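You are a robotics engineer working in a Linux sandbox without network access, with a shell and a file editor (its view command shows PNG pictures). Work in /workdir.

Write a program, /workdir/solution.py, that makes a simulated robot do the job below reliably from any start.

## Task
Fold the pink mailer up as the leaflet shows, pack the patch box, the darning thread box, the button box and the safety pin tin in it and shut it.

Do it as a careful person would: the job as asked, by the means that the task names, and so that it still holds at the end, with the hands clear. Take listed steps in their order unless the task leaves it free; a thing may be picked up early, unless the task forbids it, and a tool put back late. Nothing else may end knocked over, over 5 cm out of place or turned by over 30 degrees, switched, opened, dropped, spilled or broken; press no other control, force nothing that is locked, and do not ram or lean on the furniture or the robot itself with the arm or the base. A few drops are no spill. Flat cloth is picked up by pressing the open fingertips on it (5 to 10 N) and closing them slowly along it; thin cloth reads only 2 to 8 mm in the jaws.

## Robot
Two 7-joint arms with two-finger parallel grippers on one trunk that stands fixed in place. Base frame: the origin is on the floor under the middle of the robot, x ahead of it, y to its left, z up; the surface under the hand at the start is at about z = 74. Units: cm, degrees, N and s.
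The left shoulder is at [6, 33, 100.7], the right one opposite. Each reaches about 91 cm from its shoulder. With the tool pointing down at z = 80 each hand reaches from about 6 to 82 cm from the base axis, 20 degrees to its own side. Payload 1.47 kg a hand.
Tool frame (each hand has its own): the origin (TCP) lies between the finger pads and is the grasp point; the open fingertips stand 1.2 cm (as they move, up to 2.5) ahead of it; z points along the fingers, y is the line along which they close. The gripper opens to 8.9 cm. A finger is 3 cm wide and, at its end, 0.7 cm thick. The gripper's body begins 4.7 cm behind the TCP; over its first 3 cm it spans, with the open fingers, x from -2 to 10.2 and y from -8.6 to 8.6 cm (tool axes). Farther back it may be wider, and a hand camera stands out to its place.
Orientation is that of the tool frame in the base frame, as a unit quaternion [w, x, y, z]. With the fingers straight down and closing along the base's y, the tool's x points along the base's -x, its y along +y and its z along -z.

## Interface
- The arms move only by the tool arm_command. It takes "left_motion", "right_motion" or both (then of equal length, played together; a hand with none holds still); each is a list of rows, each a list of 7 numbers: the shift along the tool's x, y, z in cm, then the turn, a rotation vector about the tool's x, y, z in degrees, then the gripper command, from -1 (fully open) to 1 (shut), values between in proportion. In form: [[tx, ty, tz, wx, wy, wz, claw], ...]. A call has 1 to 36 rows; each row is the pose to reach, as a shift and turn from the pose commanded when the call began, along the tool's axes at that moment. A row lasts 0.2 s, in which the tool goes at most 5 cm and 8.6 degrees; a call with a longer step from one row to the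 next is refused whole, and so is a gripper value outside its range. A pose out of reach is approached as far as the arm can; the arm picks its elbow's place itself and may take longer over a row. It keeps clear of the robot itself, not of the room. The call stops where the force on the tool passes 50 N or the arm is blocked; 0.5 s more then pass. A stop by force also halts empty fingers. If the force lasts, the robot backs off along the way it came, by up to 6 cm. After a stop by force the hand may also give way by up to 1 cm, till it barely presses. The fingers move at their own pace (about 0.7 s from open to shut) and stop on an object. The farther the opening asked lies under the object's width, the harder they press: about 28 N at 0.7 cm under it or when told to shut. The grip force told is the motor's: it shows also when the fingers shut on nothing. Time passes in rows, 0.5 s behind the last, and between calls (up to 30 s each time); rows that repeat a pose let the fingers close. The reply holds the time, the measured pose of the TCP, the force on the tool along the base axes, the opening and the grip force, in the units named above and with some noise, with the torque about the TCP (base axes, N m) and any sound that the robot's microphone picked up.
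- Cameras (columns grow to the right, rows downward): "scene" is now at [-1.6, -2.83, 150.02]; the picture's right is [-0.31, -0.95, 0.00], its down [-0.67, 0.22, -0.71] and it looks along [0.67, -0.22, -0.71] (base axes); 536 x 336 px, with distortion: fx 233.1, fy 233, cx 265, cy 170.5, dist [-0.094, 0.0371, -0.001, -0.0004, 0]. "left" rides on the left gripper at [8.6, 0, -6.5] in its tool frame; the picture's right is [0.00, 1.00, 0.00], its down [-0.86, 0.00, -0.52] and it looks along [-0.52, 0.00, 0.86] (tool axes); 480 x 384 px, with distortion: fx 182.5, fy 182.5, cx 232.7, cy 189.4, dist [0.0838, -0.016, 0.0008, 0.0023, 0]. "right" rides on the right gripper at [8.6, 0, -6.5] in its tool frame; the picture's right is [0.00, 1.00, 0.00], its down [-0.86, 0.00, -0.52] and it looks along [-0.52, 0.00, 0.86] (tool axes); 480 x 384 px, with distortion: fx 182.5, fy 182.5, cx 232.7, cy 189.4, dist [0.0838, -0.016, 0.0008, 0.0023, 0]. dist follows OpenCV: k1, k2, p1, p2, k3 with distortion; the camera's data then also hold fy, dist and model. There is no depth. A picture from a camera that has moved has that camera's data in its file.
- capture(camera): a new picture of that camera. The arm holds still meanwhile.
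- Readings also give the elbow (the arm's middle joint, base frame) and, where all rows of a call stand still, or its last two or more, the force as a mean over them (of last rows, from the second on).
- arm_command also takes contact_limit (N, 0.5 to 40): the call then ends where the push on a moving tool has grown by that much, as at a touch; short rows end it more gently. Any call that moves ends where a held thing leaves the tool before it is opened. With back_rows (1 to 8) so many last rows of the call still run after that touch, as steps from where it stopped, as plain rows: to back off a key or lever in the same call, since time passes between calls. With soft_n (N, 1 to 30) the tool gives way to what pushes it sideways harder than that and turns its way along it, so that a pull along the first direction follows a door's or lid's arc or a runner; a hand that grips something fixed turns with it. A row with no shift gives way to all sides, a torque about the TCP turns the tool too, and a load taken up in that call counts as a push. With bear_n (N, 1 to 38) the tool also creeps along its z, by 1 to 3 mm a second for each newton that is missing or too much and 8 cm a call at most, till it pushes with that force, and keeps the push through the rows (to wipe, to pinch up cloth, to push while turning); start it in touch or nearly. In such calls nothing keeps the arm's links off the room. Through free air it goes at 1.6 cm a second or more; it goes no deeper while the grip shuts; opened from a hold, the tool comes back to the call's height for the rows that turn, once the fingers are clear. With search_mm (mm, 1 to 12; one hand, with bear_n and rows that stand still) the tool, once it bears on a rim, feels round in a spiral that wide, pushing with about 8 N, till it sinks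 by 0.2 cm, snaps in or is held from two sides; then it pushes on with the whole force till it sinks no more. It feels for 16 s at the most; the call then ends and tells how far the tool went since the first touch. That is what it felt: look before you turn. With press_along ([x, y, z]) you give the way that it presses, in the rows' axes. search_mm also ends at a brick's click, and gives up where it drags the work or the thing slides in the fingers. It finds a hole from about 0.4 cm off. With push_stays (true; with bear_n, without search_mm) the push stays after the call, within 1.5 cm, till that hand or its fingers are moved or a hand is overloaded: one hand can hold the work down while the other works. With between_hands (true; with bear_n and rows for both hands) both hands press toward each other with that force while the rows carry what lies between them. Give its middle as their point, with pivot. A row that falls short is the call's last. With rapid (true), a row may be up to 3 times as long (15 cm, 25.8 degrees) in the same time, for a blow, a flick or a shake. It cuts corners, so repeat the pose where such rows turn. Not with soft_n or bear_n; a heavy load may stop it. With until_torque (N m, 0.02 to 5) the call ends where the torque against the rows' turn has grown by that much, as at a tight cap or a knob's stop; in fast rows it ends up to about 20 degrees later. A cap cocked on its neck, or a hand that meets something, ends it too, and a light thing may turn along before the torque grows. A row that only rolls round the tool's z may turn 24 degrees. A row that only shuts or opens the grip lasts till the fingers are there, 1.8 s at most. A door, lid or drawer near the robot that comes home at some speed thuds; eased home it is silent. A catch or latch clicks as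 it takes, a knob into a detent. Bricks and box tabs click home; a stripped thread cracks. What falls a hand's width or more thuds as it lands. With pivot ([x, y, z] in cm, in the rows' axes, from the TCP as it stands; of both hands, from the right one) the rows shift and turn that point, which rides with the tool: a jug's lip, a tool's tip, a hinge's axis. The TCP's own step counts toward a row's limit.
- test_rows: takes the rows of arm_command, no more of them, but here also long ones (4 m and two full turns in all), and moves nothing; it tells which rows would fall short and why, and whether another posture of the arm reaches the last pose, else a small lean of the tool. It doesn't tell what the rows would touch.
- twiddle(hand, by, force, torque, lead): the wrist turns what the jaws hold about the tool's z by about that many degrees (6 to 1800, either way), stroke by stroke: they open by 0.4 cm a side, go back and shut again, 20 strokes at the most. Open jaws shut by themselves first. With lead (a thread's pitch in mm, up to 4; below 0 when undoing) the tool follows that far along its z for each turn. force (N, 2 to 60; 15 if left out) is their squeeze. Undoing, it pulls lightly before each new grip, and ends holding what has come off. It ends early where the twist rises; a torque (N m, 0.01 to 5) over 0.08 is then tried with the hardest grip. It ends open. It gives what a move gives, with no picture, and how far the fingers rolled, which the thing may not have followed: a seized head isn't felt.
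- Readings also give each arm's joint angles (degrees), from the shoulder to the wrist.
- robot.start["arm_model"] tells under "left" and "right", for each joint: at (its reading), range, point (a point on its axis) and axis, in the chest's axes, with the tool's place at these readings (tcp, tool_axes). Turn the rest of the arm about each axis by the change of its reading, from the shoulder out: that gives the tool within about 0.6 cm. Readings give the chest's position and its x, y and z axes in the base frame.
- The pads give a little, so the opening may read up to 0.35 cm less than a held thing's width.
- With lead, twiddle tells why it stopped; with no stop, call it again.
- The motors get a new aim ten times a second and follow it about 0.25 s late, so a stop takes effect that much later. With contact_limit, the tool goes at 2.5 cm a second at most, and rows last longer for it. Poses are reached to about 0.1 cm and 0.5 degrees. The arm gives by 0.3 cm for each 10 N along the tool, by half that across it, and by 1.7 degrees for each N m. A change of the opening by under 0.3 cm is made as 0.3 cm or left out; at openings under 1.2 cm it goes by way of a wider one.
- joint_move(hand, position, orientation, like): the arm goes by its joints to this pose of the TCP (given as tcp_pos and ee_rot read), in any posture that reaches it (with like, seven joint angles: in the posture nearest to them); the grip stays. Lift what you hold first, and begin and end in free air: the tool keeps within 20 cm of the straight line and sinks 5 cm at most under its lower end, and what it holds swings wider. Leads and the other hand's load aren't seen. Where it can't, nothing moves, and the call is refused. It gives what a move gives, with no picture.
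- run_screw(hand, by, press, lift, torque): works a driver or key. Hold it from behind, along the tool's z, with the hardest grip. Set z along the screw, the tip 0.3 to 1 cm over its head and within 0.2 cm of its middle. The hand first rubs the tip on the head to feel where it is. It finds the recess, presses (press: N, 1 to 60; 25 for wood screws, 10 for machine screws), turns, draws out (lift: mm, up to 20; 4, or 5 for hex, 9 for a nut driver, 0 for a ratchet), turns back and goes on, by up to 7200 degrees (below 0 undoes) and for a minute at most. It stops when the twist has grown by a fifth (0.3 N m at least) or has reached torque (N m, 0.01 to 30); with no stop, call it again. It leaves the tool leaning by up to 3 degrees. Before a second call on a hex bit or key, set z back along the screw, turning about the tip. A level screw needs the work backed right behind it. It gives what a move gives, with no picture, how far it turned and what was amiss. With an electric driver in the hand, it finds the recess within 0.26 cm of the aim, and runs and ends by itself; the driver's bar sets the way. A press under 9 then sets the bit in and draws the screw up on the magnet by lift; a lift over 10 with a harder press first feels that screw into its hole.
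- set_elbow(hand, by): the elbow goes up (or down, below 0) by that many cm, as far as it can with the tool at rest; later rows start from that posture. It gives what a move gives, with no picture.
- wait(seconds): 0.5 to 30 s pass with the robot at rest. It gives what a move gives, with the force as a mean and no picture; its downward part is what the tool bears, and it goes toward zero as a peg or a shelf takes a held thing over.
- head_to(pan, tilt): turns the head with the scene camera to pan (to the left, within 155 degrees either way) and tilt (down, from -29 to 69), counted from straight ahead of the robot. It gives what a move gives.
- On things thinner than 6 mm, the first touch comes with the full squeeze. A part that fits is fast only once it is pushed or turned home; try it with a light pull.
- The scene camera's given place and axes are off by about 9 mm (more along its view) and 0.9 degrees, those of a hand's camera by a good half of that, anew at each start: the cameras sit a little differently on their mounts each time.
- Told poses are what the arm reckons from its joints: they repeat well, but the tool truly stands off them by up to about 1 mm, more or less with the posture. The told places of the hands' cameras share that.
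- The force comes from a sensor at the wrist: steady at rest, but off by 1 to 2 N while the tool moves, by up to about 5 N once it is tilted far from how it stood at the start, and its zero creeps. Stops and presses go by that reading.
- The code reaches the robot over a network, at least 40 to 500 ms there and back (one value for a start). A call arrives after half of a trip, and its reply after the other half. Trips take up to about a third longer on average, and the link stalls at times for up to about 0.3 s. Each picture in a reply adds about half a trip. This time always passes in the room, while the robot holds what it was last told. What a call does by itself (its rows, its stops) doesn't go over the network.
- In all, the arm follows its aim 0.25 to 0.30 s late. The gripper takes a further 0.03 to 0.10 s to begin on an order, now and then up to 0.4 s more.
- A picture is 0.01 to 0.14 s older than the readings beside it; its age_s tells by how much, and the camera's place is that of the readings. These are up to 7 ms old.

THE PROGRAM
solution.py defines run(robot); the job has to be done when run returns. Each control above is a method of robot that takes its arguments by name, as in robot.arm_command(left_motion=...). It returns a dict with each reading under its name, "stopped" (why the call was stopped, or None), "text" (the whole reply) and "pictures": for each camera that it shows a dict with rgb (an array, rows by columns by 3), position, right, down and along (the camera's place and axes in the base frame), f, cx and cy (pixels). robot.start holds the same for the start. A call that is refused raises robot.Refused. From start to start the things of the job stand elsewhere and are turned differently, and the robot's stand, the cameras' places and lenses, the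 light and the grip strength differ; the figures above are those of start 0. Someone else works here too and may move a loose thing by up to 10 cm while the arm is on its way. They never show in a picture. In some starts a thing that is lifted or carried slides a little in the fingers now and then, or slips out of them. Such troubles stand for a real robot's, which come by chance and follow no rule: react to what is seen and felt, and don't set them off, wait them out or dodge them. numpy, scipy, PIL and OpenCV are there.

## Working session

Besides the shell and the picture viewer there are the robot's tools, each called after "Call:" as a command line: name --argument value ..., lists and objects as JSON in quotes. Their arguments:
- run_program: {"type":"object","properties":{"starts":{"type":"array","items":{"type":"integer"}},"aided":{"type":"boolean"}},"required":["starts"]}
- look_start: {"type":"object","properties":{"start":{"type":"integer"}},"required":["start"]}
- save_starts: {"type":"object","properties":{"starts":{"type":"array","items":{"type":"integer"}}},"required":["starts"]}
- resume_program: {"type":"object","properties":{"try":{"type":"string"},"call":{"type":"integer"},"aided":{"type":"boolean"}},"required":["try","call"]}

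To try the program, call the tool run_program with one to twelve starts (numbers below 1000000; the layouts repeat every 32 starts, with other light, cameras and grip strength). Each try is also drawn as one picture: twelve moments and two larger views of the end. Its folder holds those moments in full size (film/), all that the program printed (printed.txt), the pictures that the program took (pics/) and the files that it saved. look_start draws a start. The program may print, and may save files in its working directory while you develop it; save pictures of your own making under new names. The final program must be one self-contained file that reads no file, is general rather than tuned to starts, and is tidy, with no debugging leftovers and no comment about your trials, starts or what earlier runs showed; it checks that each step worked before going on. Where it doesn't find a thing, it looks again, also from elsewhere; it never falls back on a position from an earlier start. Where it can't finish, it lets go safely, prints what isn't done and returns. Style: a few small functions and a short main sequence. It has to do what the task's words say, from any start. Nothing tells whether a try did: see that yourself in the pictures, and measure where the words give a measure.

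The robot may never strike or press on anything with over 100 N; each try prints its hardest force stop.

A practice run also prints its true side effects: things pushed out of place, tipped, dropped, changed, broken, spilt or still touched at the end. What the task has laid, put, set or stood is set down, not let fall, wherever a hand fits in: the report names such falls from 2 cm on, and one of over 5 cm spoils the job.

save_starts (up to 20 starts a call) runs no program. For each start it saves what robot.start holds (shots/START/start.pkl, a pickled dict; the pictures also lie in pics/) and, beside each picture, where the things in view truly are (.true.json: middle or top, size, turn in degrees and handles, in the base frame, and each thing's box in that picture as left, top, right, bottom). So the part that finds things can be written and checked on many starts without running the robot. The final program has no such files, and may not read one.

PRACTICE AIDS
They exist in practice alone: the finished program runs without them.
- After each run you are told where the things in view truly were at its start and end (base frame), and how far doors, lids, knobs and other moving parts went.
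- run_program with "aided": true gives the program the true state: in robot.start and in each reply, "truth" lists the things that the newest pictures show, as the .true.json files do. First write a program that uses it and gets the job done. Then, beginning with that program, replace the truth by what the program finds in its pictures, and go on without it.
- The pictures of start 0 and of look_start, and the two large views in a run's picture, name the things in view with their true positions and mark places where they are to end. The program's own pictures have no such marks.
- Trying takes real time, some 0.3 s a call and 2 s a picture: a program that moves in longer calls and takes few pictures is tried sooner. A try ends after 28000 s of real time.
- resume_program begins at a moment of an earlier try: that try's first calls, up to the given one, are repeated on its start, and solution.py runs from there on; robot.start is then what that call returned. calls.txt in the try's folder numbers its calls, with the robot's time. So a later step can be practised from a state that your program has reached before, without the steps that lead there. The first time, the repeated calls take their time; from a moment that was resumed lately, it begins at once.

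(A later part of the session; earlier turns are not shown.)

```bash
cd /workdir && cat dev/sight.py
```

```text
# ---------------------------------------------------------------- seeing

Shape = namedtuple('Shape', 'tint points normals heights')
PINK, SHADED_PINK = (0.15, 0.32), (0.22, 0.27)


def shape(tint, *edges):
    """An outline to look for. Each edge is (x0, y0, x1, y1, height), with the thing on its right."""
    points, normals, heights = [], [], []
    for *ends, height in edges:
        first, second = np.reshape(ends, (2, 2))
        length = np.linalg.norm(second - first)
        for share in np.linspace(0, 1, int(length / 0.6) + 3)[1:-1]:
            points.append(first + share * (second - first))
            normals.append((second - first)[::-1] * [-1, 1] / length)
            heights.append(height)
    return Shape(np.array(tint), np.array(points), np.array(normals), np.array(heights))


def mirrored(edges):
    return [(x1, -y1, x0, -y0, height) for x0, y0, x1, y1, height in edges]


def prism(tint, corners, height):
    return shape(tint, *[(*corners[k - 1], *corners[k], height) for k in range(len(corners))])


def block(tint, length, width, height):
    return prism(tint, np.array([(1, 1), (1, -1), (-1, -1), (-1, 1)]) * (length / 2, width / 2), height)


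def placed(points, poses):
    """Points of a thing's own frame as seen from the base frame, for one pose (x, y, yaw) or many."""
    poses = np.asarray(poses, float)[..., None, :]
    cos, sin = cs(poses[..., 2])
    x, y = np.moveaxis(points, -1, 0)
    return np.stack([poses[..., 0] + cos * x - sin * y, poses[..., 1] + sin * x + cos * y], -1)


def grid(*axes):
    return np.stack(np.meshgrid(*axes, indexing='ij'), -1).reshape(-1, len(axes))


class View:
    """A picture. Colours are kept as log red/green, log blue/green and log green, less those of the table."""

    def __init__(self, picture, mount):
        self.picture, self.mount = picture, mount
        logs = np.log(cv2.GaussianBlur(np.float32(picture['rgb']), (0, 0), 0.6) + 4)
        self.colours = np.dstack([logs[..., 0] - logs[..., 1], logs[..., 2] - logs[..., 1], logs[..., 1]])
        seen = self.colour(grid(np.arange(35, 80), np.arange(-50, 50)), 0)
        brown = seen[(seen[:, 0] - seen[:, 1] > 0.38) & (seen[:, 1] > -0.7) & (seen[:, 0] < 0.45)]
        if len(brown) > 20:
            self.colours -= np.median(brown[brown[:, 1] < np.percentile(brown[:, 1], 15) + 0.18], 0)
        else:
            self.colours -= (0.21, -0.3, 4.6)

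    def camera(self):
        """Place and axes of the camera, corrected by how it sits on its mount."""
        axes = np.transpose([self.picture[key] for key in ('right', 'down', 'along')])
        return (self.picture['position'] + axes @ self.mount[:3],
                axes @ Rotation.from_rotvec(self.mount[3:], degrees=True).as_matrix())

    def rays(self, spots, height):
        place, axes = self.camera()
        level = np.broadcast_to(TABLE + height, spots.shape[:-1])[..., None]
        return (np.concatenate([spots, level], -1) - place) @ axes

    def colour(self, spots, height):
        """The colours seen at these x, y and heights over the table; NaN where out of view."""
        rays, lens = self.rays(spots, height), self.picture
        x, y = np.moveaxis(rays[..., :2] / np.maximum(rays[..., 2:], 1e-3), -1, 0)
        k1, k2, p1, p2, _ = lens['dist']
        r = np.minimum(x * x + y * y, 4)
        gain = 1 + k1 * r + k2 * r * r
        column = lens['cx'] + lens['f'] * (x * gain + 2 * p1 * x * y + p2 * (r + 2 * x * x))
        row = lens['cy'] + lens['fy'] * (y * gain + 2 * p2 * x * y + p1 * (r + 2 * y * y))
        return np.stack([map_coordinates(self.colours[..., k], [row, column], order=1, cval=np.nan)
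                         for k in range(3)], -1)

    def outline(self, thing, poses):
        """Points, normals and heights of the silhouette: a side that faces the camera shows its foot."""
        points = placed(thing.points, poses)
        normals = placed(thing.points + thing.normals, poses) - points
        facing = ((self.camera()[0][:2] - points) * normals).sum(-1) > 0
        return points, normals, np.where(facing, 0.1, thing.heights)


def is_table(colour):
    return (np.hypot(colour[..., 0], colour[..., 1]) < 0.15) & (colour[..., 2] > -1.3)


def is_tinted(colour, tint):
    along = colour[..., :2] @ tint / np.dot(tint, tint)
    off = np.linalg.norm(colour[..., :2] - along[..., None] * tint, axis=-1) / np.linalg.norm(tint)
    return (along > 0.6) & (along < 2) & (off < 0.6 * along) & (colour[..., 2] > -1.3)


def belonging(colour, tint):
    """1 where the colour is this tint, less where glare may hide it, else 0."""
    glare = (colour[..., 2] > 0.15) & (colour[..., 0] < 0) & ~is_table(colour)
    return np.maximum(is_tinted(colour, tint), 0.6 * glare)


def search(views, thing, poses):
    """Those of these poses at which most of the outline has the thing's colour within and table without, best first."""
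    inner = placed(0.8 * thing.points[::len(thing.points) // 3], poses)
    poses = poses[np.any([is_tinted(view.colour(inner, thing.heights.mean()), thing.tint) for view in views], (0, 2))]
    few = Shape(thing.tint, *[part[::1 + len(part) // 40] for part in thing[1:]])
    margin = 0.4 + 0.03 * abs(thing.points).max()
    score = 0
    for view in views:
        points, normals, heights = view.outline(few, poses)
        score += (belonging(view.colour(points - margin * normals, heights), thing.tint)
                  * is_table(view.colour(points + margin * normals, heights))).mean(1)
    return poses[np.argsort(-score)[:100]]


def edges(view, thing, pose, reach):
    """Where the picture shows the outline, within reach of this pose: camera rays, heights and point numbers."""
    points, normals, heights = view.outline(thing, pose)
    steps = np.linspace(reach, -reach - 0.5, 48)
    colours = view.colour(points[:, None] + steps[:, None] * normals[:, None], heights[:, None])
    outside = colours[:, :4].mean(1)
    share = (colours - outside[:, None])[..., :2] @ thing.tint / (thing.tint @ thing.tint)
    first, each = (share > 0.5).argmax(1), np.arange(len(points))
    deeper = first + int(np.ceil(0.45 / (steps[0] - steps[1])))
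    good = is_table(outside) & (first > 3) & (deeper < 48) & is_tinted(colours[each, deeper % 48], thing.tint)
    each, first = each[good], first[good]
    over = (share[each, first] - 0.5) / (share[each, first] - share[each, first - 1])
    offset = steps[first] + np.nan_to_num(over) * (steps[0] - steps[1])
    return view.rays(points[each] + offset[:, None] * normals[each], heights[each]), heights[each], each


def misfit(view, thing, pose, rays, heights, each):
    place, axes = view.camera()
    rays = rays @ axes.T
    hits = place[:2] + rays[:, :2] * ((TABLE + heights - place[2]) / rays[:, 2])[:, None]
    own = (hits - pose[:2]) @ turn('z', pose[2])[:2, :2]
    return ((own - thing.points[each]) * thing.normals[each]).sum(1)


def fit(views, thing, pose, mounts=()):
    """Refine a pose, and with it these camera mounts. Also tells which points agree in which view."""
    def errors(values):
        for k, mount in enumerate(mounts):
            mount[:] = values[3 + 6 * k:9 + 6 * k]
        parts = [misfit(view, thing, values[:3], *seen) for view, seen in zip(views, found)]
        return np.concatenate([*parts, 0.02 * (values[:3] - pose), 0.1 * values[3:]])

    values = np.concatenate([pose, *mounts])
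    for reach in (2.5, 1.5, 0.8, 0.8):
        found = [edges(view, thing, values[:3], reach) for view in views]
        values = least_squares(errors, values, loss='cauchy', f_scale=reach / 8).x
    errors(values)
    agreeing = np.zeros((len(views), len(thing.points)), bool)
    for row, view, seen in zip(agreeing, views, found):
        row[seen[2]] = abs(misfit(view, thing, values[:3], *seen)) < 0.3
    return values[:3], agreeing


def spot(views, thing, poses):
    """The pose of a thing in these views, near one of these poses, or None."""
    fits = [fit(views, thing, pose) for pose in search(views, thing, poses)[:3]]
    if fits:
        pose, agreeing = max(fits, key=lambda found: found[1].sum())
        if agreeing.any(0).mean() > 0.1 + 0.23 * len(views):
            return np.array([*pose[:2], wrapped(pose[2])])


def likeness(view, item, poses, blur):
    """How much of an item's top and foot falls on edges of the picture and has the item's colour within."""
    points, normals, heights = view.outline(item, poses)
    steps = [view.colour(points + blur * normals, height) - view.colour(points - blur * normals, height)
             for height in (heights, item.heights)]
    sharp = np.tanh(2.5 * np.nan_to_num(np.linalg.norm(steps, axis=-1))).mean(0)
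    return (sharp * belonging(view.colour(points - max(blur, 0.3) * normals, item.heights), item.tint)).mean(1)


def spot_item(view, item, poses):
    """The pose of an item in this view, near one of these poses, or None."""
    poses = search([view], item, poses)
    if len(poses):
        pose = poses[likeness(view, item, poses, 0.6).argmax()]
        for blur in (0.6, 0.25, 0.12):
            poses = pose + blur / 3 * grid(range(-6, 7), range(-6, 7), range(-120, 121, 15))
            scores = likeness(view, item, poses, blur)
            pose = poses[scores.argmax()]
        if scores.max() > 0.45:
            return pose


CHAIN = [(-5.3, 14.4, -5.3, 17, 0.3), (-4.9, 17.8, -4.6, 25.2, 0.3), (-4.5, 25.3, -1.4, 25.3, 0.3),
         (1.4, 25.3, 4.5, 25.3, 0.3), (4.6, 25.2, 4.9, 17.8, 0.3), (5.3, 17, 5.3, 14.4, 0.3)]
FLAPS = [(-12.8, 1.3, -12.8, 8.8, 0.3), (-10.9, 13.7, -5.8, 13.7, 0.3), (5.8, 13.7, 10.9, 13.7, 0.3),
         (23.2, 7.75, 27.8, 7.75, 0.3), (29.85, 5.7, 29.85, 0, 0.3)]
FACE = [(-5.28, -9, -5.28, -1.5, 7.8), (-5.28, 1.5, -5.28, 9, 7.8)]
FLANK = [(-5.2, 9.47, 5, 9.47, 7.85)]
BLANK = shape(PINK, *CHAIN, *FLAPS, *mirrored(CHAIN + FLAPS))
CHAINS = shape(PINK, *CHAIN, *mirrored(CHAIN))
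HALF_BOX = shape(PINK, *FACE, *FLANK, *mirrored(CHAIN))
BOX = shape(SHADED_PINK, *FACE, *FLANK, *mirrored(FLANK))

ITEMS = {
    'patch box': block((-0.42, 0.68), 9.0, 5.2, 1.6),
    'darning thread box': block((-0.75, -0.1), 8.5, 5.0, 1.7),
    'button box': block((-0.16, 0.23), 7.0, 4.4, 1.6),
    'safety pin tin': prism((-0.02, -0.95), 2.42 * cs(np.arange(0, -360, -15)).T, 1.6),
}

NEARBY = grid(np.arange(-12, 12.1, 1.5), np.arange(-12, 12.1, 1.5), np.arange(-30, 31, 5))
ANYWHERE = grid(np.arange(30, 80, 2), np.arange(-30, 31, 2), np.arange(-180, 180, 6))


def locate(c, poses, hands):
    """Look at the mailer with these hands, if need be from higher up. Gives its pose and the views."""
    for higher in (0, 9):
        for hand in hands:
            hand.park(higher)
        views = [hand.view() for hand in hands]
        pose = spot(views, c.outline, poses)
        if pose is not None:
            return pose, views
    raise Failed('the mailer is not in sight')


def look(c, hands=None):
    """Take up the mailer's frame anew. Gives the views of these hands, or of both."""
    c.frame, views = locate(c, c.frame + NEARBY, hands or c.hands)
    return views


def pink_at(c, view, xs, ys, height):
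    """The share of these points of the mailer's frame at which the view shows card."""
    colours = view.colour(placed(grid(xs, ys), c.frame), height)
    return (is_tinted(colours, PINK) | is_tinted(colours, SHADED_PINK)).mean()
```

```bash
cd /workdir && cat dev/lay.py
```

```text
# ---------------------------------------------------------------- laying the blank square

MIDDLE = np.array([4.0, 0.0])
SPREAD = 15
PUSH_AT = [(-12.8, 3, 1, 0), (-12.8, 7.5, 1, 0), (-9.5, 13.7, 0, -1), (9.5, 13.7, 0, -1), (-5.3, 16.2, 1, 0),
           (5.3, 16.2, -1, 0), (-4.7, 23, 1, 0), (4.7, 23, -1, 0), (3, 25.3, 0, -1), (26.3, 7.75, 0, -1), (29.85, 1, -1, 0)]
SURVEY = [(-8, 5, 22, 0, 0, 180), (-4, 10, 26, 0, 30, 270), (-8, 8, 24, -25, 0, 360), (0, 22, 14, 0, 35, 270)]


def stand_by(c, blank):
    """Set the frame that the hands wait in to where they see this blank well."""
    middle = placed([MIDDLE], blank)[0]
    c.frame = np.array([np.clip(middle[0], 47, 55), np.clip(middle[1], -10, 10), 0])


def survey(c):
    """Look at the blank from several sides, which also tells how the hand cameras sit. Gives pose and views."""
    sightings = (spot([c.view(camera)], BLANK, ANYWHERE) for camera in ('scene', 'left', 'right'))
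    stand_by(c, next((pose for pose in sightings if pose is not None), np.zeros(3)))
    blank, views = locate(c, ANYWHERE, c.hands)
    stand_by(c, blank)
    for hand in c.hands:
        for place in SURVEY:
            hand.go((*place, 8.9))
            views.append(hand.view())
        hand.park()
    blank, agreeing = fit(views, BLANK, blank, [c.mounts['left'], c.mounts['right']])
    check(agreeing.mean(1).min() > 0.15, 'the blank moved while it was looked at')
    return blank, views


def clear_space(views, blank):
    """The near, far, right and left bounds of the bare table round the blank."""
    spots = grid(np.arange(15, 105), np.arange(-60, 60))
    colours = np.array([view.colour(spots, 0) for view in views])
    taken = ~(is_table(colours) | is_tinted(colours, PINK)).any(0)
    x, y = spots[cv2.medianBlur(np.uint8(taken).reshape(90, -1), 3).ravel() > 0].T
    middle = placed([MIDDLE], blank)[0]
    near = x[(abs(y - middle[1]) < 18) & (x < middle[0] - 10)].max(initial=15) + 0.5
    far = x[(abs(y - middle[1]) < 18) & (x > middle[0] + 10)].min(initial=105) - 0.5
    beside = y[(x > near + 4) & (x < far - 8)] - middle[1]
    return (near, far, middle[1] + beside[beside < -15].max(initial=-45),
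            middle[1] + beside[beside > 15].min(initial=45))


def work_place(space):
    """In good reach, with most of the front wall on the table and room for the hands at both sides."""
    near, far, right, left = space
    room = max((left - right) / 2 - 31, 0)
    return np.array([max(near + 10.5, min(46, far - 34)), np.clip(0, *((left + right) / 2 + [-room, room])), 0])


def pushed(poses, pushes):
    """Where the blank comes to lie; a push is (x, y, way x, way y, length) in the blank's own frame."""
    x, y, way_x, way_y, length = np.moveaxis(pushes, -1, 0)
    lever = (x - MIDDLE[0]) * way_y - y * way_x
    slide = length * SPREAD ** 2 / (SPREAD ** 2 + lever ** 2)
    swing = np.degrees(slide * lever / SPREAD ** 2)
    shift = MIDDLE[0] * (1 - np.exp(1j * np.radians(swing))) + slide * (way_x + 1j * way_y) * np.exp(0.5j * np.radians(swing))
    shift = shift * np.exp(1j * np.radians(poses[..., 2]))
    return poses + np.stack(np.broadcast_arrays(shift.real, shift.imag, swing), -1)


def best_push(blank, goal, space):
    """The first of the two pushes on its edges that bring the blank nearest to the goal."""
    near, far, right, left = space
    half = np.array([(*edge, length) for edge in PUSH_AT for length in (1, 2, 3.5, 5.5, 8, 11)])
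    pushes = np.vstack([half, half * [1, -1, 1, -1, 1]])

    def after(poses):
        ends = pushed(poses[..., None, :], pushes)
        first = placed(pushes[:, :2] - 2.6 * pushes[:, 2:4], poses)
        last = placed(pushes[:, None, :2], ends)[..., 0, :]
        x, y = np.moveaxis(first, -1, 0)
        reach = np.linalg.norm([first, last] - np.stack([6 + 0 * y, 33 * np.sign(y)], -1), axis=-1).max(0)
        barred = (x < near) | (x > far - 10) | (y < right + 2) | (y > left - 2) | (reach > 68.5)
        x, y = np.moveaxis(placed(BLANK.points[::8], ends), -1, 0)
        middle = placed([MIDDLE], ends)[..., 0, :]
        crowding = np.max([2 * (x - far + 3), right - y, y - left], (0, -1)).clip(0)
        crowding += (near + 13 - middle[..., 0]).clip(0)
        miss = np.linalg.norm(middle - placed([MIDDLE], goal), axis=-1)
        return ends, miss + 0.2 * abs(wrapped(ends[..., 2] - goal[2])) + 2 * crowding + 100 * barred

    ends, first = after(blank)
    return pushes[(0.4 * first + np.minimum(after(ends)[1].min(1), first)).argmin()]


def push_blank(c, blank, push):
    """Set shut fingers on the table behind an edge and push it along."""
    poses = pushed(blank, push * [[1, 1, 1, 1, share] for share in (0, 0, 0.33, 0.67, 1, 1)])
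    finger = np.array([placed([push[:2] - back * push[2:4]], pose)[0]
                       for back, pose in zip((2.6, 1.5, 1.5, 1.5, 1.5, 2), poses)])
    hand = c.left if finger[0, 1] > 0 else c.right
    spins = hand.side * (poses[:, 2] + np.degrees(np.arctan2(push[3], push[2])))
    spins += (spins.mean() - 215) % 180 + 215 - spins.mean()
    path = [hand.way([*place, 0], 0, 0, 0.08, 0, 0, spin, 0) for place, spin in zip(finger, spins)]
    hand.follow([path[0] + 8 * UP, path[0] + 1.5 * UP])
    if not hand.follow(path[:1], 0.5, contact_limit=8) or hand.height() < 0.2:
        hand.follow(path[1:], 1)


def lay_square(c):
    """Push the blank by its edges until it lies square in front of the robot."""
    blank, views = survey(c)
    space = clear_space(views, blank)
    goal = work_place(space)
    for _ in range(25):
        if abs(goal - blank)[:2].max() < 1.6 and abs(wrapped(blank[2])) < 4:
            c.frame = np.array([*blank[:2], wrapped(blank[2])])
            return
        push_blank(c, blank, best_push(blank, goal, space))
        blank, _ = locate(c, ANYWHERE, c.hands)
        stand_by(c, blank)
    raise Failed('the blank does not come to lie square')
```

```bash
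cd /workdir && cat dev/steps.py dev/main.py
```

```text
# ---------------------------------------------------------------- front and back walls

FRONT, BACK, SIDE, RIM = 5.13, 5.16, 9.32, 7.85
HOLD = (0, 35, 270)


def pin(hand, x, y, width, force=32):
    """Hold the flat card down with open fingers."""
    hand.rise(10)
    hand.go((x, y, 10, *HOLD, width))
    hand.go((x, y, 3, *HOLD, width), (x, y, 1.7, *HOLD, width), speed=2.5)
    hand.press(force)


def lift_front_edge(hand):
    """Swing front wall and base up by the friction of one pad and lay them back; their creases keep a bend."""
    def place(advance, z):
        return (-8.355 + advance + 17.8 - np.sqrt(17.8 ** 2 - z ** 2), 3, z + 0.2, -2.6, 0, 270, 8.9)

    inward = np.array([*cs(hand.cell.frame[2]), 0])
    touch = hand.way(hand.cell.frame, *place(0, 0))
    for _ in range(3):
        hand.go(place(-3.6, 9))
        hand.go(place(-1.3, 2), place(-1.2, 0), speed=1.5)
        hand.bear([hand.way(hand.cell.frame, *place(-1.2, 0.07))] * 14, 8, inward)
        start = (hand.here() - touch)[:3] @ inward
        hand.go(*[place(start + 0.15 * min(z, 1) + 0.01 * z, z) for z in (0.2, 0.4, 0.7, *range(1, 13))])
        held = hand.read('contact_force') @ inward < -2.5
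        hand.go(*[place(start, z) for z in (12, 10, 8, 6, 4)], place(-2.5, 4), speed=2)
        if held:
            return
    raise Failed('the front edge does not come up')


def behind_front(angle, y):
    """Shut fingers against the outer face of the front wall when it stands at this angle."""
    x, z = np.array([-FRONT, 0.15]) + 6.3 * cs(180 - angle) + 0.6 * cs(270 - angle)
    return (x, y, max(z, 0.7), -40, 0, 270, 0)


def behind_lid(angle, radius=21.5):
    """Shut fingers against the outer face of back wall and lid when they stand at this angle."""
    x, z = np.array([BACK, 0.15]) + radius * cs(angle) + (0.3 + 1.5 * cs(angle)[1]) * cs(angle - 90)
    return (x, np.interp(angle, [15, 30], [6, 4]), max(z, 0.7), np.interp(angle, [10, 40], [-12, 0]),
            np.interp(angle, [5, 25, 100, 130], [45, 80, 80, 15]), 360, 0)


def start_back_crease(c):
    """Bend the back crease a little, so that a finger gets under front wall and lid."""
    c.left.go((-12, 8, 14, -2.6, 0, 270, 8.9))
    pin(c.right, 9.3, 0, 4.5)
    c.outline = CHAINS
    lift_front_edge(c.left)


def start_front_crease(c):
    hand = c.left
    hand.go((-16, 3, max(hand.height(), 6), -40, 0, 270, 0), (-16, 3, 6, -40, 0, 270, 0),
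            (-14.5, 3, 0.7, -40, 0, 270, 0), behind_front(0, 3))
    pin(hand.other, 0, 3, 2, 24)
    hand.go(*[behind_front(angle, 3) for angle in range(10, 81, 10)], speed=1.5)
    bending = hand.read('contact_force')
    hand.go(behind_front(50, 3), (-15, 3, 7, -40, 0, 270, 0))
    check(np.linalg.norm(bending - hand.read('contact_force')) > 1.2, 'the finger missed the front wall')
    hand.go((-12, 12, 16, 0, 0, 270, 0))


def raise_back(c):
    """Bend the back wall so far over that it springs back to upright."""
    hand = c.left
    if hand.other.height() > 3:
        pin(hand.other, 0, 3, 2, 24)
    look(c, [hand])
    hand.go((10, 22, 16, 0, 45, 360, 0), (26, 13, 10, -12, 45, 360, 0), (26, 10, 0.7, -12, 45, 360, 0), behind_lid(0))
    hand.go(*[behind_lid(angle) for angle in range(10, 71, 10)], speed=2)
    hand.go(*[behind_lid(angle) for angle in range(60, 19, -10)])
    view, = look(c, [hand.other])
    check(pink_at(c, view, [25], [-5, -3, -1], 6.5) > 0.5 or pink_at(c, view, [25], [-5, -3, -1], 0) < 0.5,
          'the finger missed the lid')
    pin(hand.other, 0, 20, 8)
    hand.go(*[behind_lid(angle) for angle in range(30, 131, 10)], behind_lid(134), speed=2)
    hand.go(behind_lid(133, 8), (1.2, 4, 5.5, 0, 15, 360, 0), speed=2)
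    hand.go((0.4, 4, 3.2, 0, 15, 360, 0), speed=0.5)
    for _ in range(14):
        hand.follow([hand.here() + max(2.9 - hand.height(), -0.25 * (hand.read('contact_force')[2] < 21)) * UP])
    hand.go(behind_lid(130, 9), *[behind_lid(angle) for angle in range(130, 69, -10)], (14, 20, 22, 0, 45, 360, 0), speed=2)
    check(min(pink_at(c, view, [17, 18], [0], 0) for view in look(c)) < 0.6, 'the back wall does not stand')


def raise_front(c):
    """Bend the front wall so far over that it springs back to upright."""
    hand = c.left
    pin(hand.other, 0, 20, 8)
    hand.go((-14, 14, 16, -10, 0, 270, 0), (-15, -3, 9, -40, 0, 270, 0), (-14.5, -3, 1.5, -40, 0, 270, 0),
            behind_front(10, -3))
    hand.go(*[behind_front(angle, -3) for angle in range(20, 146, 5)], speed=1.5)
    hand.press(13)
    c.wait(10)
    hand.go(*[behind_front(angle, -3) for angle in range(130, 59, -10)], (-12, 6, 12, -40, 0, 270, 0),
            (-8, 22, 16, *HOLD, 0))
    check(max(pink_at(c, view, [-8.5], [-5, 0, 5], 0) for view in look(c)) < 0.5, 'the front wall does not stand')


# ---------------------------------------------------------------- ears and side walls

def pinch_front(hand):
    """Hold the box by its front wall, upright and down on the table."""
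    hand.go((-FRONT - 0.5, 14, 16, *HOLD, 6), (-FRONT - 0.5, 4.3, 14, *HOLD, 6))
    hand.go((-FRONT - 0.5, 4.3, 5, *HOLD, 6), (-FRONT, 4.3, 5, *HOLD, 3), speed=2)
    hand.go(*[(-FRONT, 4.3, 5, *HOLD, width) for width in (2, 1.5, 1, 0.5, 0, 0, 0)])
    check(0.15 < hand.read('width') < 0.5, 'the front wall is not between the fingers')
    hand.press(7)


def fold_ear(hand, end):
    """Push the ear at this end (-1 front, 1 back) far into the box, so that it springs back to square."""
    pose = (0, 45, 540, 0)
    path = [(11, 15), (11, 11.2), (9.2, 11.7)] if end > 0 else [(9.5, 15), (9, 12.3)]
    path += [(FRONT + 1.5, 9.46) + 3.6 * cs(90 + angle) + 0.15 * cs(angle) for angle in range(-24, 76, 12)]
    path += [(1.7, 9.6), (1.6, 7.5), (1.6, 6.1)]
    spots = [(end * x, y, 1.1, *pose) for x, y in path]
    hand.go((end * 10, 19, 6, *pose), spots[0])
    hand.go(*spots[1:], speed=1)
    hand.cell.wait(3)
    hand.go((end * 1.6, 12, 1.5, *pose), (end * 1.6, 18, 5, *pose), speed=2)


def fold_ears(c, hand):
    pinch_front(hand.other)
    hand.go((-8, 22, 16, 0, 45, 360, 0), (-8, 22, 16, 0, 45, 540, 0))
    for end in (-1, 1):
        fold_ear(hand, end)
    hand.go((-4, 22, 16, 0, 45, 540, 0), (-4, 22, 16, 0, 45, 360, 0))
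    hand.other.open(5)
    view = look(c)[c.hands.index(hand)]
    check(pink_at(c, view, [-5.9, 6.4], hand.side * np.array([11, 12]), 0) < 0.3, 'an ear still sticks out')


def behind_side(angle):
    """Fingers against the outer face of the inner side wall, which rolls over the outer one from 90 degrees on."""
    hinge, radius = ((SIDE, 0.15), 13.3) if angle <= 90 else ((SIDE, RIM), 5.6)
    pose = (np.interp(angle, [60, 100], [0, -10]), np.interp(angle, [60, 100, 150], [40, 10, 0]),
            np.interp(angle, [60, 120], [270, 180]))
    width = np.interp(angle, [120, 180], [0, 6])
    normal = cs(angle - 90)
    gap = 0.15 + abs(normal @ attitude(*pose)[1:, :2]) @ [1.5, 0.65]
    y, z = hinge + radius * cs(angle) + gap * normal
    return (-1, y + width / 2, z, *pose, width)


def press_tabs(hand):
    """Press on the top of a side wall with the roots of the fingers; tells whether it went down all the way."""
    hand.go(*[(-0.3, 9, hand.height() + 0.1, -10, 0, 180, 2)] * 3)
    hand.go((-0.3, 9, 2.2, -10, 0, 180, 2))
    hand.bear([hand.here()] * 8, 12)
    down = hand.height() < 1.45
    hand.open(3.5, 0.5)
    return down


def latch_side(hand):
    """Squeeze the inner wall against the outer one, deeper each time, until its tabs click into the base."""
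    clicks = hand.cell.clicks
    hand.go((-0.3, 7.2, 3.7, -10, 0, 180, 6), speed=0.7)
    for z in (3.7, 2.6, 2.3, 2.0):
        for widths in (np.linspace(hand.opening, 2, 8), np.linspace(2, 1.5, 8), np.linspace(1.5, 0, 8)):
            hand.go(*[(-0.3, 9.5 - max(width, 1) / 2, z, -10, 0, 180, width) for width in widths])
        hand.cell.wait(2)
        check(hand.read('width') > 0.7, 'the side wall is not between the fingers')
        if hand.read('width') > 1.5:
            hand.open(3)
        elif press_tabs(hand) or hand.cell.clicks > clicks:
            return
    raise Failed('the tabs do not click home')


def fold_side(c, hand):
    """Tip the box to get under this side, raise the outer wall and roll the inner one over the ears."""
    holder = hand.other
    c.outline, c.lookout = HALF_BOX if hand is c.left else BOX, BEFORE_BOX
    pinch_front(holder)
    level = holder.here()
    holder.follow([level + holder.way(c.frame, 0, 1.15, 0.93, 0, 12, 0, 0) - holder.way(c.frame, *[0] * 7)], 0.3)
    hand.go((-2, 26, 16, 0, 40, 270, 0), (-1, 27.5, 8, 0, 40, 270, 0), (-1, 27.2, 3.3, 0, 40, 270, 0))
    hand.go(behind_side(20), behind_side(30), speed=1.5)
    holder.follow([level], 0.3)
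    holder.press(7)
    hand.go(*[behind_side(angle) for angle in range(40, 91, 10)], speed=2)
    hand.go(*[behind_side(angle) for angle in range(100, 181, 10)], speed=1)
    latch_side(hand)
    hand.rise(14)
    hand.go((-3, 20, 16, 0, 10, 240, 2))
    holder.open(5)
    look(c)


# ---------------------------------------------------------------- packing

CARRY = (-10, 0, 180)
ON_TABLE = grid(np.arange(28, 82), np.arange(-64, 65), np.arange(0, 180, 15))
SEARCH_FROM = [(8, 30, 22, 10, 0, 210), (16, 24, 20, -10, 20, 330), (-8, 26, 24, 0, 10, 270)]


def find_item(c, item, first):
    """Look for an item over both sides of the table, from several places."""
    for place in SEARCH_FROM:
        for hand in (first, first.other):
            hand.go((*place, 8.9))
            pose = spot_item(hand.view(), item, ON_TABLE)
            hand.park()
            if pose is not None:
                return pose
    raise Failed('it is not in sight')


def across(hand, item, pose):
    """The frame in which to grip an item, turned so that the camera keeps off the box."""
    lowest = 35 if abs(pose[1] - hand.cell.frame[1]) > 29 else 125
    turned = 55 if item is ITEMS['safety pin tin'] else (hand.side * pose[2] - lowest) % 180
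    return np.array([*pose[:2], hand.side * (lowest + turned)])


def pick_up(hand, item, pose):
    """Come down on an item, looking again on the way, and grip it. Gives the frame that it lay in."""
    def lower(z, room, speed):
        way = hand.way(across(hand, item, pose), 0, 0, z, *CARRY, width + room)
        check(not hand.follow([way], speed, **{'contact_limit': 6} if z < 5 else {}), 'a finger came down on something')

    width = 2 * abs(item.points[:, 1]).max()
    for z in (14, 8, 3.5):
        for _ in range(4):
            lower(z, 2.5, 3)
            last, pose = pose, spot_item(hand.view(), item, pose + grid(range(-12, 13), range(-12, 13), range(0, 180, 10)))
            check(pose is not None, 'it is not where it was')
            if np.linalg.norm((pose - last)[:2]) < 1.5:
                break
            hand.rise(8)
    lower(2.6, 1.3, 1.5)
    lower(0.55, 1.3, 0.5)
    frame = across(hand, item, pose)
    hand.follow([hand.way(frame, 0, 0, 0.55, *CARRY, width + room) for room in (0.6, 0, -1, -1, -1)])
    check(abs(hand.read('width') - width) < 0.4, 'the grip missed it')
    return frame


def carry(hand, ways):
    """Follow the waypoints as long as the hand keeps what it holds; tells whether it did."""
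    width = hand.read('width')
    for way in ways:
        hand.follow([way], 2.5)
        if abs(hand.read('width') - width) > 0.4:
            print('An item slipped out of the fingers.')
            return False
    return True


def set_down(hand, frame, x, level):
    """Lower what the hand holds until it bears; lets go and tells so only if that is not far over this level."""
    width, hold = hand.read('width'), hand.opening
    if not hand.follow([hand.way(frame, x, 0, level + 1.6, *CARRY, hold)], 0.5, contact_limit=5):
        hand.follow([hand.way(frame, x, 0, 0.1, *CARRY, hold)], 0.3, contact_limit=3)
    rests = hand.height() < min(level + 2, RIM - 1.5)
    if rests:
        hand.open(width + 1, 0.05)
    hand.rise(11.5)
    return rests


def showing(c, item):
    """How much of the inside of the box shows an item's colour."""
    spots = grid(np.arange(-4.5, 4.6, 0.3), np.arange(-8, 8.1, 0.3))
    return max([is_tinted(view.colour(placed(spots, c.frame), 3), item.tint).mean() for view in look(c)])


def pack(c, name):
    """Lay an item in the middle of the box, on those that are in it."""
    item, count = ITEMS[name], list(ITEMS).index(name)
    before = showing(c, item)
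    pose = find_item(c, item, c.hands[count % 2])
    hand = c.left if pose[1] > c.frame[1] else c.right
    home = pick_up(hand, item, pose)
    hold = hand.opening
    way_in = [hand.way(home, 0, 0, 10.5, *CARRY, hold), hand.way(c.frame, -7, 21, 11, -10, 0, 235, hold),
              hand.way(c.frame, -3, 5, 11, *CARRY, hold), hand.way(c.frame, 0.35, 0, 10.5, *CARRY, hold)]
    if carry(hand, way_in) and not set_down(hand, c.frame, 0.35, 0.3 + 1.63 * count) and carry(hand, way_in[::-1]):
        set_down(hand, home, 0, 0.3)
    if abs(hand.here()[1] - c.frame[1]) < 12:
        hand.go((-4, 4, 14, *CARRY, hand.opening), (-8, 20, 16, -10, 0, 250, 6))
    check(showing(c, item) > before + 0.05, 'it is not in the box')


# ---------------------------------------------------------------- the lid

def hold_rim(hand):
    """Hold the box down by the rim of its front wall."""
    pose = (-25, 0, 180, 8)
    hand.go((-8, 18, 18, -10, 10, 240, 8), (-8, 10, 16, *pose), (-FRONT, 1, 11, *pose))
    hand.go((-FRONT, 1, 8.5, *pose), speed=1.5)
    hand.press(20)
    check(abs(hand.height() - RIM) < 0.8, 'the hand does not bear on the rim')


def leave_rim(hand):
    hand.rise(14)
    hand.go((-8, 18, 18, -10, 10, 240, 8))


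def round_wing(angle):
    """One finger behind the lid, the other one on the wing when it is bent by this angle."""
    x, y = np.array([BACK, 8.22]) + np.interp(angle, [110, 160], [5.3, 3.4]) * cs(90 + angle) + 0.15 * cs(angle)
    front = x + np.interp(angle, [70, 90], [0.65, 0])
    back = BACK + np.interp(angle, [90, 135], [2, 0.15])
    return ((front + back) / 2, y + 0.75, 11.7, 0, 60, 450, back - front)


def fold_wing(c, hand):
    """Bend a wing almost onto the lid, so that it springs back to square."""
    hold_rim(hand.other)
    hand.go((1, 23, 18, 0, 35, 360, 1), (9, 20, 15, 0, 60, 450, 1), (8.5, 14.3, 11.7, 0, 60, 450, 1))
    hand.go(*[round_wing(angle) for angle in (*range(0, 140, 10), *range(140, 161, 5))], speed=1)
    c.wait(3)
    hand.go(*[round_wing(angle) for angle in range(150, 79, -10)], (3.5, 19, 14, 0, 60, 450, 7), speed=2)
    hand.go((0, 24, 18, 0, 35, 360, 6))
    leave_rim(hand.other)
    view = look(c)[c.hands.index(hand)]
    check(pink_at(c, view, [BACK], hand.side * np.array([12.5, 13.5]), 13) < 0.5, 'the wing still sticks out')


def on_flap(angle, width, y=5.2):
    """Level fingers about the tuck flap when it is bent by this angle."""
    lid = np.interp(angle, [0, 20], [0, 8])
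    x, z = np.array([BACK, RIM]) + 9.96 * cs(90 + lid) + 4.3 * cs(90 + lid + angle)
    return (x, y, z, 0, 90, 450 - lid - angle, width)


def fold_flap(c):
    hand = c.left
    hold_rim(hand.other)
    hand.go((2, 22, 20, 0, 50, 380, 5), on_flap(0, 5, 16), on_flap(0, 5), speed=3)
    hand.go(*[on_flap(0, width) for width in (4, 3, 2, 1, 0, 0, 0)])
    check(0.15 < hand.read('width') < 0.5, 'the flap is not between the fingers')
    hand.go(*[on_flap(angle, 0) for angle in range(5, 91, 5)])
    c.wait(3)
    check(hand.read('width') > 0.15, 'the flap slipped out of the fingers')
    hand.go(*[on_flap(angle, 0) for angle in range(80, 49, -10)], *[on_flap(50, 3)] * 3, on_flap(50, 3, 16))
    hand.go((-4, 24, 22, 0, 30, 360, 7))
    leave_rim(hand.other)
    look(c)


def astride_flap(lid, flap, width=5):
    """Open fingers over the crease between lid and flap, one on each, when they are at these angles."""
    x, z = np.array([BACK, RIM]) + 9.96 * cs(90 + lid) + 0.15 / cs(flap / 2)[0] * cs(lid + flap / 2)
    back, front = np.tan(np.radians([lid, 180 - lid - flap]))
    depth = width / (back + front)
    return (x + depth * back - width / 2, 0, z - depth, 0, 0, 270, width)


def on_lid(lid):
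    """The rear one of the open fingers on the lid when it is at this angle."""
    x, z = np.array([BACK, RIM]) + 4.3 * cs(90 + lid) + 0.15 * cs(lid)
    width = np.interp(lid, [62, 80], [5, 8])
    return (x - width / 2, 0, z, 0, 0, 270, width)


def shut_lid(c):
    """Lead the flap in behind the front wall and press the lid home."""
    hand = c.left
    hand.go((-2, 16, 27, 0, 0, 270, 7), (3.5, 0, 26, 0, 0, 270, 7))
    hand.go((3.2, 0, 18, 0, 0, 270, 7), speed=1.5)
    for lid, flap in ((8, 92), (14, 97), (20, 104), (28, 112), (36, 120), (44, 126), (50, 128), (56, 127), (62, 121)):
        hand.go(astride_flap(lid, flap), speed=1)
    for lid in range(68, 93, 6):
        hand.go(on_lid(lid), speed=1)
    hand.rise(18)
    hand.go((-3.5, 0, 18, 0, 0, 180, 8), (-3.5, 0, 9.5, 0, 0, 180, 8), speed=2.5)
    hand.press(12)
    check(hand.height() < RIM + 0.3, 'the lid does not go down')
    c.wait(10)
    hand.rise(14)
    hand.go((-3, 20, 16, 0, 10, 240, 6))
    left, right = look(c)
    outside = (pink_at(c, left, [-1, 0, 1], [12], RIM), pink_at(c, right, [-1, 0, 1], [-12], RIM),
               pink_at(c, left, [-6.5], [0, 3, 6], 0))
    check(max(outside) < 0.5, 'a wing or the flap is outside the box')


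# ---------------------------------------------------------------- the job

def let_go(c):
    """Open the hands and take them up and aside."""
    for hand in sorted(c.hands, key=Hand.height, reverse=True):
        with suppress(Failed):
            if hand.read('gripper_force') > 5 and hand.read('width') > 0.1:
                hand.open(min(hand.read('width') + 1.5, 8.9))
            hand.rise(19)
            hand.park()


def attempt(c, name, step, *arguments):
    """Do a step, if need be again after a new look; tells whether it worked."""
    for count in range(6):
        try:
            if count and step is not lay_square:
                look(c)
            step(c, *arguments)
            return True
        except Failed as trouble:
            print(f'Trouble trying to {name}: {trouble}.')
            let_go(c)
    return False


def plan(c):
    return [('lay the blank square', lay_square),
            ('start the back crease', start_back_crease),
            ('start the front crease', start_front_crease),
            ('raise the back wall', raise_back),
            ('raise the front wall', raise_front),
            *[(f'fold the {hand.name} ears', fold_ears, hand) for hand in c.hands],
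            *[(f'fold and latch the {hand.name} side', fold_side, hand) for hand in c.hands],
            *[(f'pack the {name}', pack, name) for name in ITEMS],
            *[(f'fold the {hand.name} wing', fold_wing, hand) for hand in c.hands],
            ('fold the tuck flap', fold_flap),
            ('shut the lid', shut_lid)]


def run(robot):
    c = Cell(robot)
    todo = plan(c)
    while todo and attempt(c, *todo[0]):
        todo.pop(0)
    print('Not done: ' + '; '.join(step[0] for step in todo) if todo else 'The mailer is folded, packed and shut.')
```

```bash
cd /workdir && cat tmp/it.py && cat dev/dbg.py && ls runs | tail -30 && df -h /workdir | tail -1
```

```text
import sys,time; __name__='m'
exec(open('dev/vw.py').read())
np.set_printoptions(precision=2,suppress=True,linewidth=200)
_si=spot_item; _l=likeness; S=[0]
def likeness(*a):
    r=_l(*a); S[0]=r.max(); return r
def spot_item(*a):
    S[0]=0; q=_si(*a); return (np.array([0,0,0]) if q is None else q),S[0]
R={}; F={}
for run in sys.argv[1:]:
  for d in sorted(glob.glob(f'runs/{run}*')):
    log=open(d+'/log.txt').read(); V={v[0]:v for v in load(d[5:])}
    for n,it,who in re.findall(r'see#(\d+) (patc|darn|butt|safe) .* (\w+)<',log):
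        v=V[int(n)]; name=next(k for k in ITEMS if k.startswith(it)); sh=ITEMS[name]; w=mk(v)
        t=next((t for t in v[5] if t['name']==name),None)
        if not t: continue
        t=np.array([*t['centre'][:2],t['yaw']])
        t0=time.process_time(); q,s=spot_item(w,sh,ON_TABLE if who=='find_item' else t+[.4,-.3,3]+grid(range(-12,13),range(-12,13),range(0,180,10)))
        e=turn('z',-t[2])@(q-t); e[2]=(e[2]+90)%180-90 if it!='safe' else 0
        R.setdefault((it,who),[]).append((e,s,d[5:],n,round(time.process_time()-t0,1)))
        if who=='find_item':
            for k,o in ITEMS.items():
                q,s=spot_item(w,o,ON_TABLE); t=next((t for t in v[5] if t['name']==k),None)
                if q is not None and (not t or np.linalg.norm(q[:2]-t['centre'][:2])>2): F.setdefault(k,[]).append((round(float(s),2),d[5:],n,q.round().tolist()))
for k,v in sorted(R.items()):
    E=np.array([x[0] for x in v]); print(k,len(v),'max',abs(E).max(0),'rms',np.sqrt((E**2).mean(0)),'score',np.sort([x[1] for x in v])[:3],min(v,key=lambda x:x[1])[2:4],max(x[4] for x in v))
for k,v in F.items(): print(k,sorted(v,key=lambda x:-x[0])[:3])

# ---------------- development helpers ----------------
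def dprint(*a,**k):
    with open('log.txt','a') as f: print(*a,file=f)
np.set_printoptions(precision=1, suppress=True, linewidth=200)
_SH={'left':'L','right':'R','front':'f','back':'b','ear':'E','wall':'W','inner':'i','outer':'o','top':'t','lid':'l','wing':'G','tuck':'T','flap':''}
ANG={}
def angles(r):
    a={''.join(_SH[w] for w in t['name'].split()[2:]):t['now'] for t in r.get('truth',[]) if 'now' in t}
    ANG.update(a); return a
def thing(r,name='pink mailer'):
    for t in r.get('truth',[]):
        if t['name']==name: return t
def true_frame(c):
    m=thing(c.last)
    if m: c.frame=np.array([*m['centre'][:2],(m['yaw']+90+180)%360-180])
    return c.frame
def dbg_panels(A):
    g=lambda k:A.get(k,0.)
    def H(p,ax,a):
        T=np.eye(4); R=Rotation.from_rotvec(np.array(ax,float)*a,degrees=True).as_matrix(); p=np.array([*p,.15]); T[:3,:3]=R; T[:3,3]=p-R@p; return T
    rect=lambda x0,x1,y0,y1:[(x0,y0),(x1,y0),(x1,y1),(x0,y1)]
    P={'base':(np.eye(4),rect(-5.15,5.15,-9.3,9.3))}
    f=H((-5.13,0),(0,1,0),g('fW')); b=H((5.16,0),(0,-1,0),g('bW')); l=b@H((12.88,0),(0,-1,0),g('l'))
    P['fW']=(f,rect(-12.8,-5.13,-9,9)); P['bW']=(b,rect(5.16,12.88,-9,9)); P['l']=(l,rect(12.88,22.84,-8.22,8.22))
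    P['T']=(l@H((22.84,0),(0,-1,0),g('T')),[(22.84,-7.75),(28.5,-7.75),(29.85,-6.4),(29.85,6.4),(28.5,7.75),(22.84,7.75)])
    for n,s in (('L',1),('R',-1)):
        m=lambda q,sx=1:[(sx*x,s*y) for x,y in q]; ax=(s,0,0)
        ear=[(5.45,9),(12.65,9),(12.55,11.2),(11.1,13.7),(5.45,13.7)]
        P[n+'fE']=(f@H((0,9*s),ax,g(n+'fE')),m(ear,-1)); P[n+'bE']=(b@H((0,9*s),ax,g(n+'bE')),m(ear))
        P[n+'G']=(l@H((0,8.22*s),ax,g(n+'lG')),m([(13.1,8.22),(13.3,9.6),(14.3,11.7),(16,13.8),(18,15.2),(19.8,14.5),(21.2,11.6),(22.3,8.22)]))
        o=H((0,9.32*s),ax,g(n+'oW')); t=o@H((0,17.02*s),ax,g(n+'Wt')); i=t@H((0,17.7*s),ax,g(n+'iW'))
        P[n+'oW']=(o,m(rect(-5.3,5.3,9.32,17.02))); P[n+'iW']=(i,m([(-4.9,17.7),(4.9,17.7),(4.6,25.3),(-4.6,25.3)]))
    return P
def dbg_grip(w):
    t=fingertip(w); out={}
    def box(x0,x1,y0,y1,z0,z1,s=.8):
        g=np.meshgrid(*[np.linspace(a,b,max(2,int(abs(b-a)/s)+1)) for a,b in ((x0,x1),(y0,y1),(z0,z1))]); return np.stack(g,-1).reshape(-1,3)
    both=lambda p:np.vstack([p,p*[1,-1,1]])
    out['tip']=both(box(-1.5,1.5,w/2,w/2+.6,t-1.1,t-.05,.3))
    out['finger']=both(box(-1.4,1.4,w/2,w/2+1.15,t-4,t-1.2,.4))
    k=5+.41*w
    out['knuckle']=both(np.vstack([box(-1.5,1.5,w/2+1,w/2+2.5,t-5.7,t-5.2,.6),box(-1.6,1.6,1,k,-5,-3.8,.6)]))
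    out['body']=box(-3.7,3.7,-4.6,4.6,-12,-6,1.2); out['palm']=box(-2,2,-4,4,-6,-4.7,1.)
    out['conn']=box(-5.8,-3.7,-1.5,1.5,-12.2,-8.3,1.); out['cam']=box(3.7,11,-2.1,2.1,-10,-6.6,1.)
    out['wrist']=box(-4,4,-4,4,-28,-12,2.)
    return out
def dbg_near(c,h,A=None,lim=.45,way=None):
    place,axes=h.pose() if way is None else tool_pose(way); w=float(h.read('width')) if way is None else way[6]
    Q=turn('z',c.frame[2]); M=np.array([*c.frame[:2],TABLE]); res=[]
    pan=dbg_panels(ANG if A is None else A)
    for gn,p in dbg_grip(max(w,0)).items():
        q=(p@axes.T+place-M)@Q
        if gn!='tip' and q[:,2].min()<lim: res.append(f'{gn}-table{q[:,2].min():.1f}')
        for pn,(T,poly) in pan.items():
            u=(q-T[:3,3])@T[:3,:3]; v=u[abs(u[:,2]-.15)<lim+.3]
            if not len(v): continue
            poly=np.array(poly); e=np.roll(poly,-1,0)-poly; n=np.c_[e[:,1],-e[:,0]]/np.linalg.norm(e,axis=1)[:,None]
            if (n[0]@(poly.mean(0)-poly[0]))>0: n=-n
            d=np.hypot(np.maximum(((v[:,None,:2]-poly)*n).sum(-1).max(1),0),np.maximum(abs(v[:,2]-.15)-.15,0)).min()
            if d<lim: res.append(f'{gn}-{pn}{d:.1f}')
    return res
def dbg_hands(pa,wa,pb,wb):
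    from scipy.spatial import cKDTree
    P=[np.vstack(list(dbg_grip(max(w,0)).values()))@p[1].T+p[0] for p,w in ((pa,wa),(pb,wb))]
    return cKDTree(P[0]).query(P[1][::3],distance_upper_bound=4)[0].min()
_last={}
import sys,pickle
def caller():
    f=sys._getframe(1); names=[]
    while f:
        n=f.f_code.co_name
        if n in ('attempt','run'): break
        if n not in ('_dcall','call','follow','go','bear','_dview','view','wait','log','caller','<listcomp>','<genexpr>','_dspot','_dspoti','_dpink','_dsteps'): names.append(n)
        f=f.f_back
    return '<'.join(names[:2])
def log(c,tag='',h=None,full=False):
    r=c.last; A=angles(r); m=thing(r); Q=turn('z',c.frame[2]); s=f'#{c.n} {tag}'
    for k in ([h] if h else []):
        s+=f" {k.name[0].upper()}{(Q.T@(k.here()[:3]-[*c.frame[:2],TABLE]))} F{Q.T@k.read('contact_force')}"
        if k.read('gripper_force')>5 and k.read('width')>.1: s+=f" w{k.read('width'):.2f}"
    s+=' '+' '.join(f'{k}={v:.0f}' for k,v in sorted(A.items()) if (abs(v-_last.get(k,0))>1.5 or full and abs(v)>1.5))
    _last.update({k:v for k,v in A.items() if abs(v-_last.get(k,0))>1.5})
    if m:
        d=np.r_[Q[:2,:2].T@(m['centre'][:2]-c.frame[:2]),(m['yaw']+90-c.frame[2]+180)%360-180]
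        if abs(d[:2]).max()>.25 or abs(d[2])>1.4 or m['tilt']>1: s+=f" dM{d} tilt{m['tilt']}"
    if h and h.read('gripper_force')>5 and h.read('width')>3.5 and 'pack' in tag:
        for k in [c.item]:
            t=thing(r,k)
            if t:
                y=h.here()[5]-180; s+=f" held{turn('z',-y)@(t['centre']-h.here()[:3])} yaw{(t['yaw']-y+90)%180-90:.0f} tilt{t.get('tilt')} t{r['clock']:.1f}"; break
    dprint(s)
_call=Cell.call; Cell.n=0
def _dcall(c,control,**a):
    r=_call(c,control,**a); c.n+=1; angles(r)
    for h in c.hands:
        if f'{h.name}_motion' in a and not r['stopped']: h.opening=(1-a[f'{h.name}_motion'][-1][6])*4.45
    with open('trace.txt','a') as f: f.write(repr((c.n,control,[(h.here().round(1).tolist(),r[h.name+'_joint angles'],r[h.name+'_elbow']) for h in (c.left,c.right)],dict(ANG),caller()))+'\n')
    ex=[x for x in r['text'].split('head pan, tilt')[-1].split('\n')[1:] if x and not x.startswith(('stops so far','Pictures','truth','hardest press'))]
    ex+=[l for l in r['text'].split('head pan, tilt')[0].split('\n') if 'reach' in l or 'sound' in l or 'hear' in l]
    ex=[x.replace('; the commanded pose is now the measured one','') for x in ex if 'as much as was asked' not in x]
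    if control!='capture': log(c,caller()+(' JM' if control=='joint_move' else ''),c.left if 'left_motion' in a else c.right if 'right_motion' in a else None)
    if ex and control!='capture': dprint(f'  !{c.n} {caller()}',' | '.join(ex)[:220],flush=True)
    return r
Cell.call=_dcall
_steps=Hand.steps
def _dsteps(h,ways,speed):
    out=_steps(h,ways,speed); o=h.other
    if out and np.linalg.norm(np.array(out)[:,:3]-o.here()[:3],axis=1).min()<35:
        d=min(dbg_hands(tool_pose(w),w[6],o.pose(),float(o.read('width'))) for w in out[::max(1,len(out)//8)]+[out[-1]])
        if d<.8: dprint(f'  !{h.cell.n+1} HANDS {d:.1f} {caller()}')
    return out
Hand.steps=_dsteps
_spot=spot
def _dspot(views,what,poses):
    pose=_spot(views,what,poses); c=_cell[0]; name=next((k for k,v in ITEMS.items() if v is what),'pink mailer'); t=thing(c.last,name); e=''
    if pose is None: dprint(f'  see#{c.n} {name[:4]} NONE {caller()}'); return
    if t:
        e=pose-[*t['centre'][:2],t['yaw']+90*(name[1]=='i')]; e[2]=wrapped(e[2]) if name[1]=='i' else (e[2]+90)%180-90
        e=np.array2string(e,precision=2)
    ag=fit(views,what,pose)[1]
    dprint(f'  see#{c.n} {name[:4]} {pose} err{e} share {ag.any(0).mean():.2f} {caller()}')
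    return pose
spot=_dspot
_spoti=spot_item
def _dspoti(view,what,poses):
    pose=_spoti(view,what,poses); c=_cell[0]; name=next(k for k,v in ITEMS.items() if v is what); t=thing(c.last,name); e=''
    if pose is None: dprint(f'  see#{c.n} {name[:4]} NONE {caller()}'); return
    if t:
        e=pose-[*t['centre'][:2],t['yaw']]; e[2]=((e[2]+90)%180-90)*(name[0]!='s'); e=np.array2string(e,precision=2)
    dprint(f'  see#{c.n} {name[:4]} {pose} err{e} share {likeness(view,what,pose[None],.12)[0]:.2f} {caller()}')
    return pose
spot_item=_dspoti
_pink=pink_at
def _dpink(c,*a):
    v=_pink(c,*a); dprint(f'  pink#{c.n} {v:.2f} {caller()}'); return v
pink_at=_dpink
_fit=fit
def _dfit(views,what,pose,mounts=()):
    r=_fit(views,what,pose,mounts)
    if mounts: dprint('  mounts',*mounts,np.array2string(r[1].mean(1),precision=2))
    return r
fit=_dfit
_cell=[]; _init=Cell.__init__
def _dinit(c,robot): _init(c,robot); _cell[:]=[c]
Cell.__init__=_dinit
_view=Cell.view
def _dview(c,camera):
    v=_view(c,camera)
    with open('views.pkl','ab') as f: pickle.dump((c.n,camera,{**v.picture,'rgb':cv2.imencode('.png',v.picture['rgb'])[1]},v.mount.copy(),c.frame.copy(),c.last.get('truth'),caller()),f)
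    return v
Cell.view=_dview
_attempt=attempt
def attempt(c,name,*a):
    c.item=a[-1]
    dprint(f'>> {c.n} {name} | frame={c.frame.round(2).tolist()} mounts={[m.round(2).tolist() for m in c.mounts.values()][:2]}'); ok=_attempt(c,name,*a)
    dprint(f'== {c.n} {name} {ok}',' '.join(f'{k}={v:.0f}' for k,v in sorted(ANG.items()) if abs(v)>1.5)); return ok
_check=check
def check(cond,trouble):
    if not cond: dprint(f'  FAIL#{_cell[0].n} {trouble}')
    _check(cond,trouble)
def resumed(robot,frame=None,openings=None,outline=None,mounts=None):
    c=Cell(robot)
    for h,o in zip(c.hands,openings or (None,None)):
        if o is not None: h.opening=o
    if frame is None: true_frame(c)
    else: c.frame=np.array(frame,float)
    if outline is not None: c.outline=outline
    if outline is BOX or outline is HALF_BOX: c.lookout=BEFORE_BOX
    for k,m in zip(('left','right'),mounts or ()): c.mounts[k][:]=m
    return c
062_start32
062_start33
062_start34
062_start35
062_start36
062_start37
063_start35
064_start38
064_start40
064_start42
064_start43
064_start44
064_start45
065_start45
065_start46
065_start47
065_start48
065_start49
065_start50
065_start51
065_start52
066_start45
066_start47
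066_start53
066_start54
066_start55
066_start56
066_start57
066_start59
067_start53
/dev/vda        252G  3.2G   78G   4% /
```

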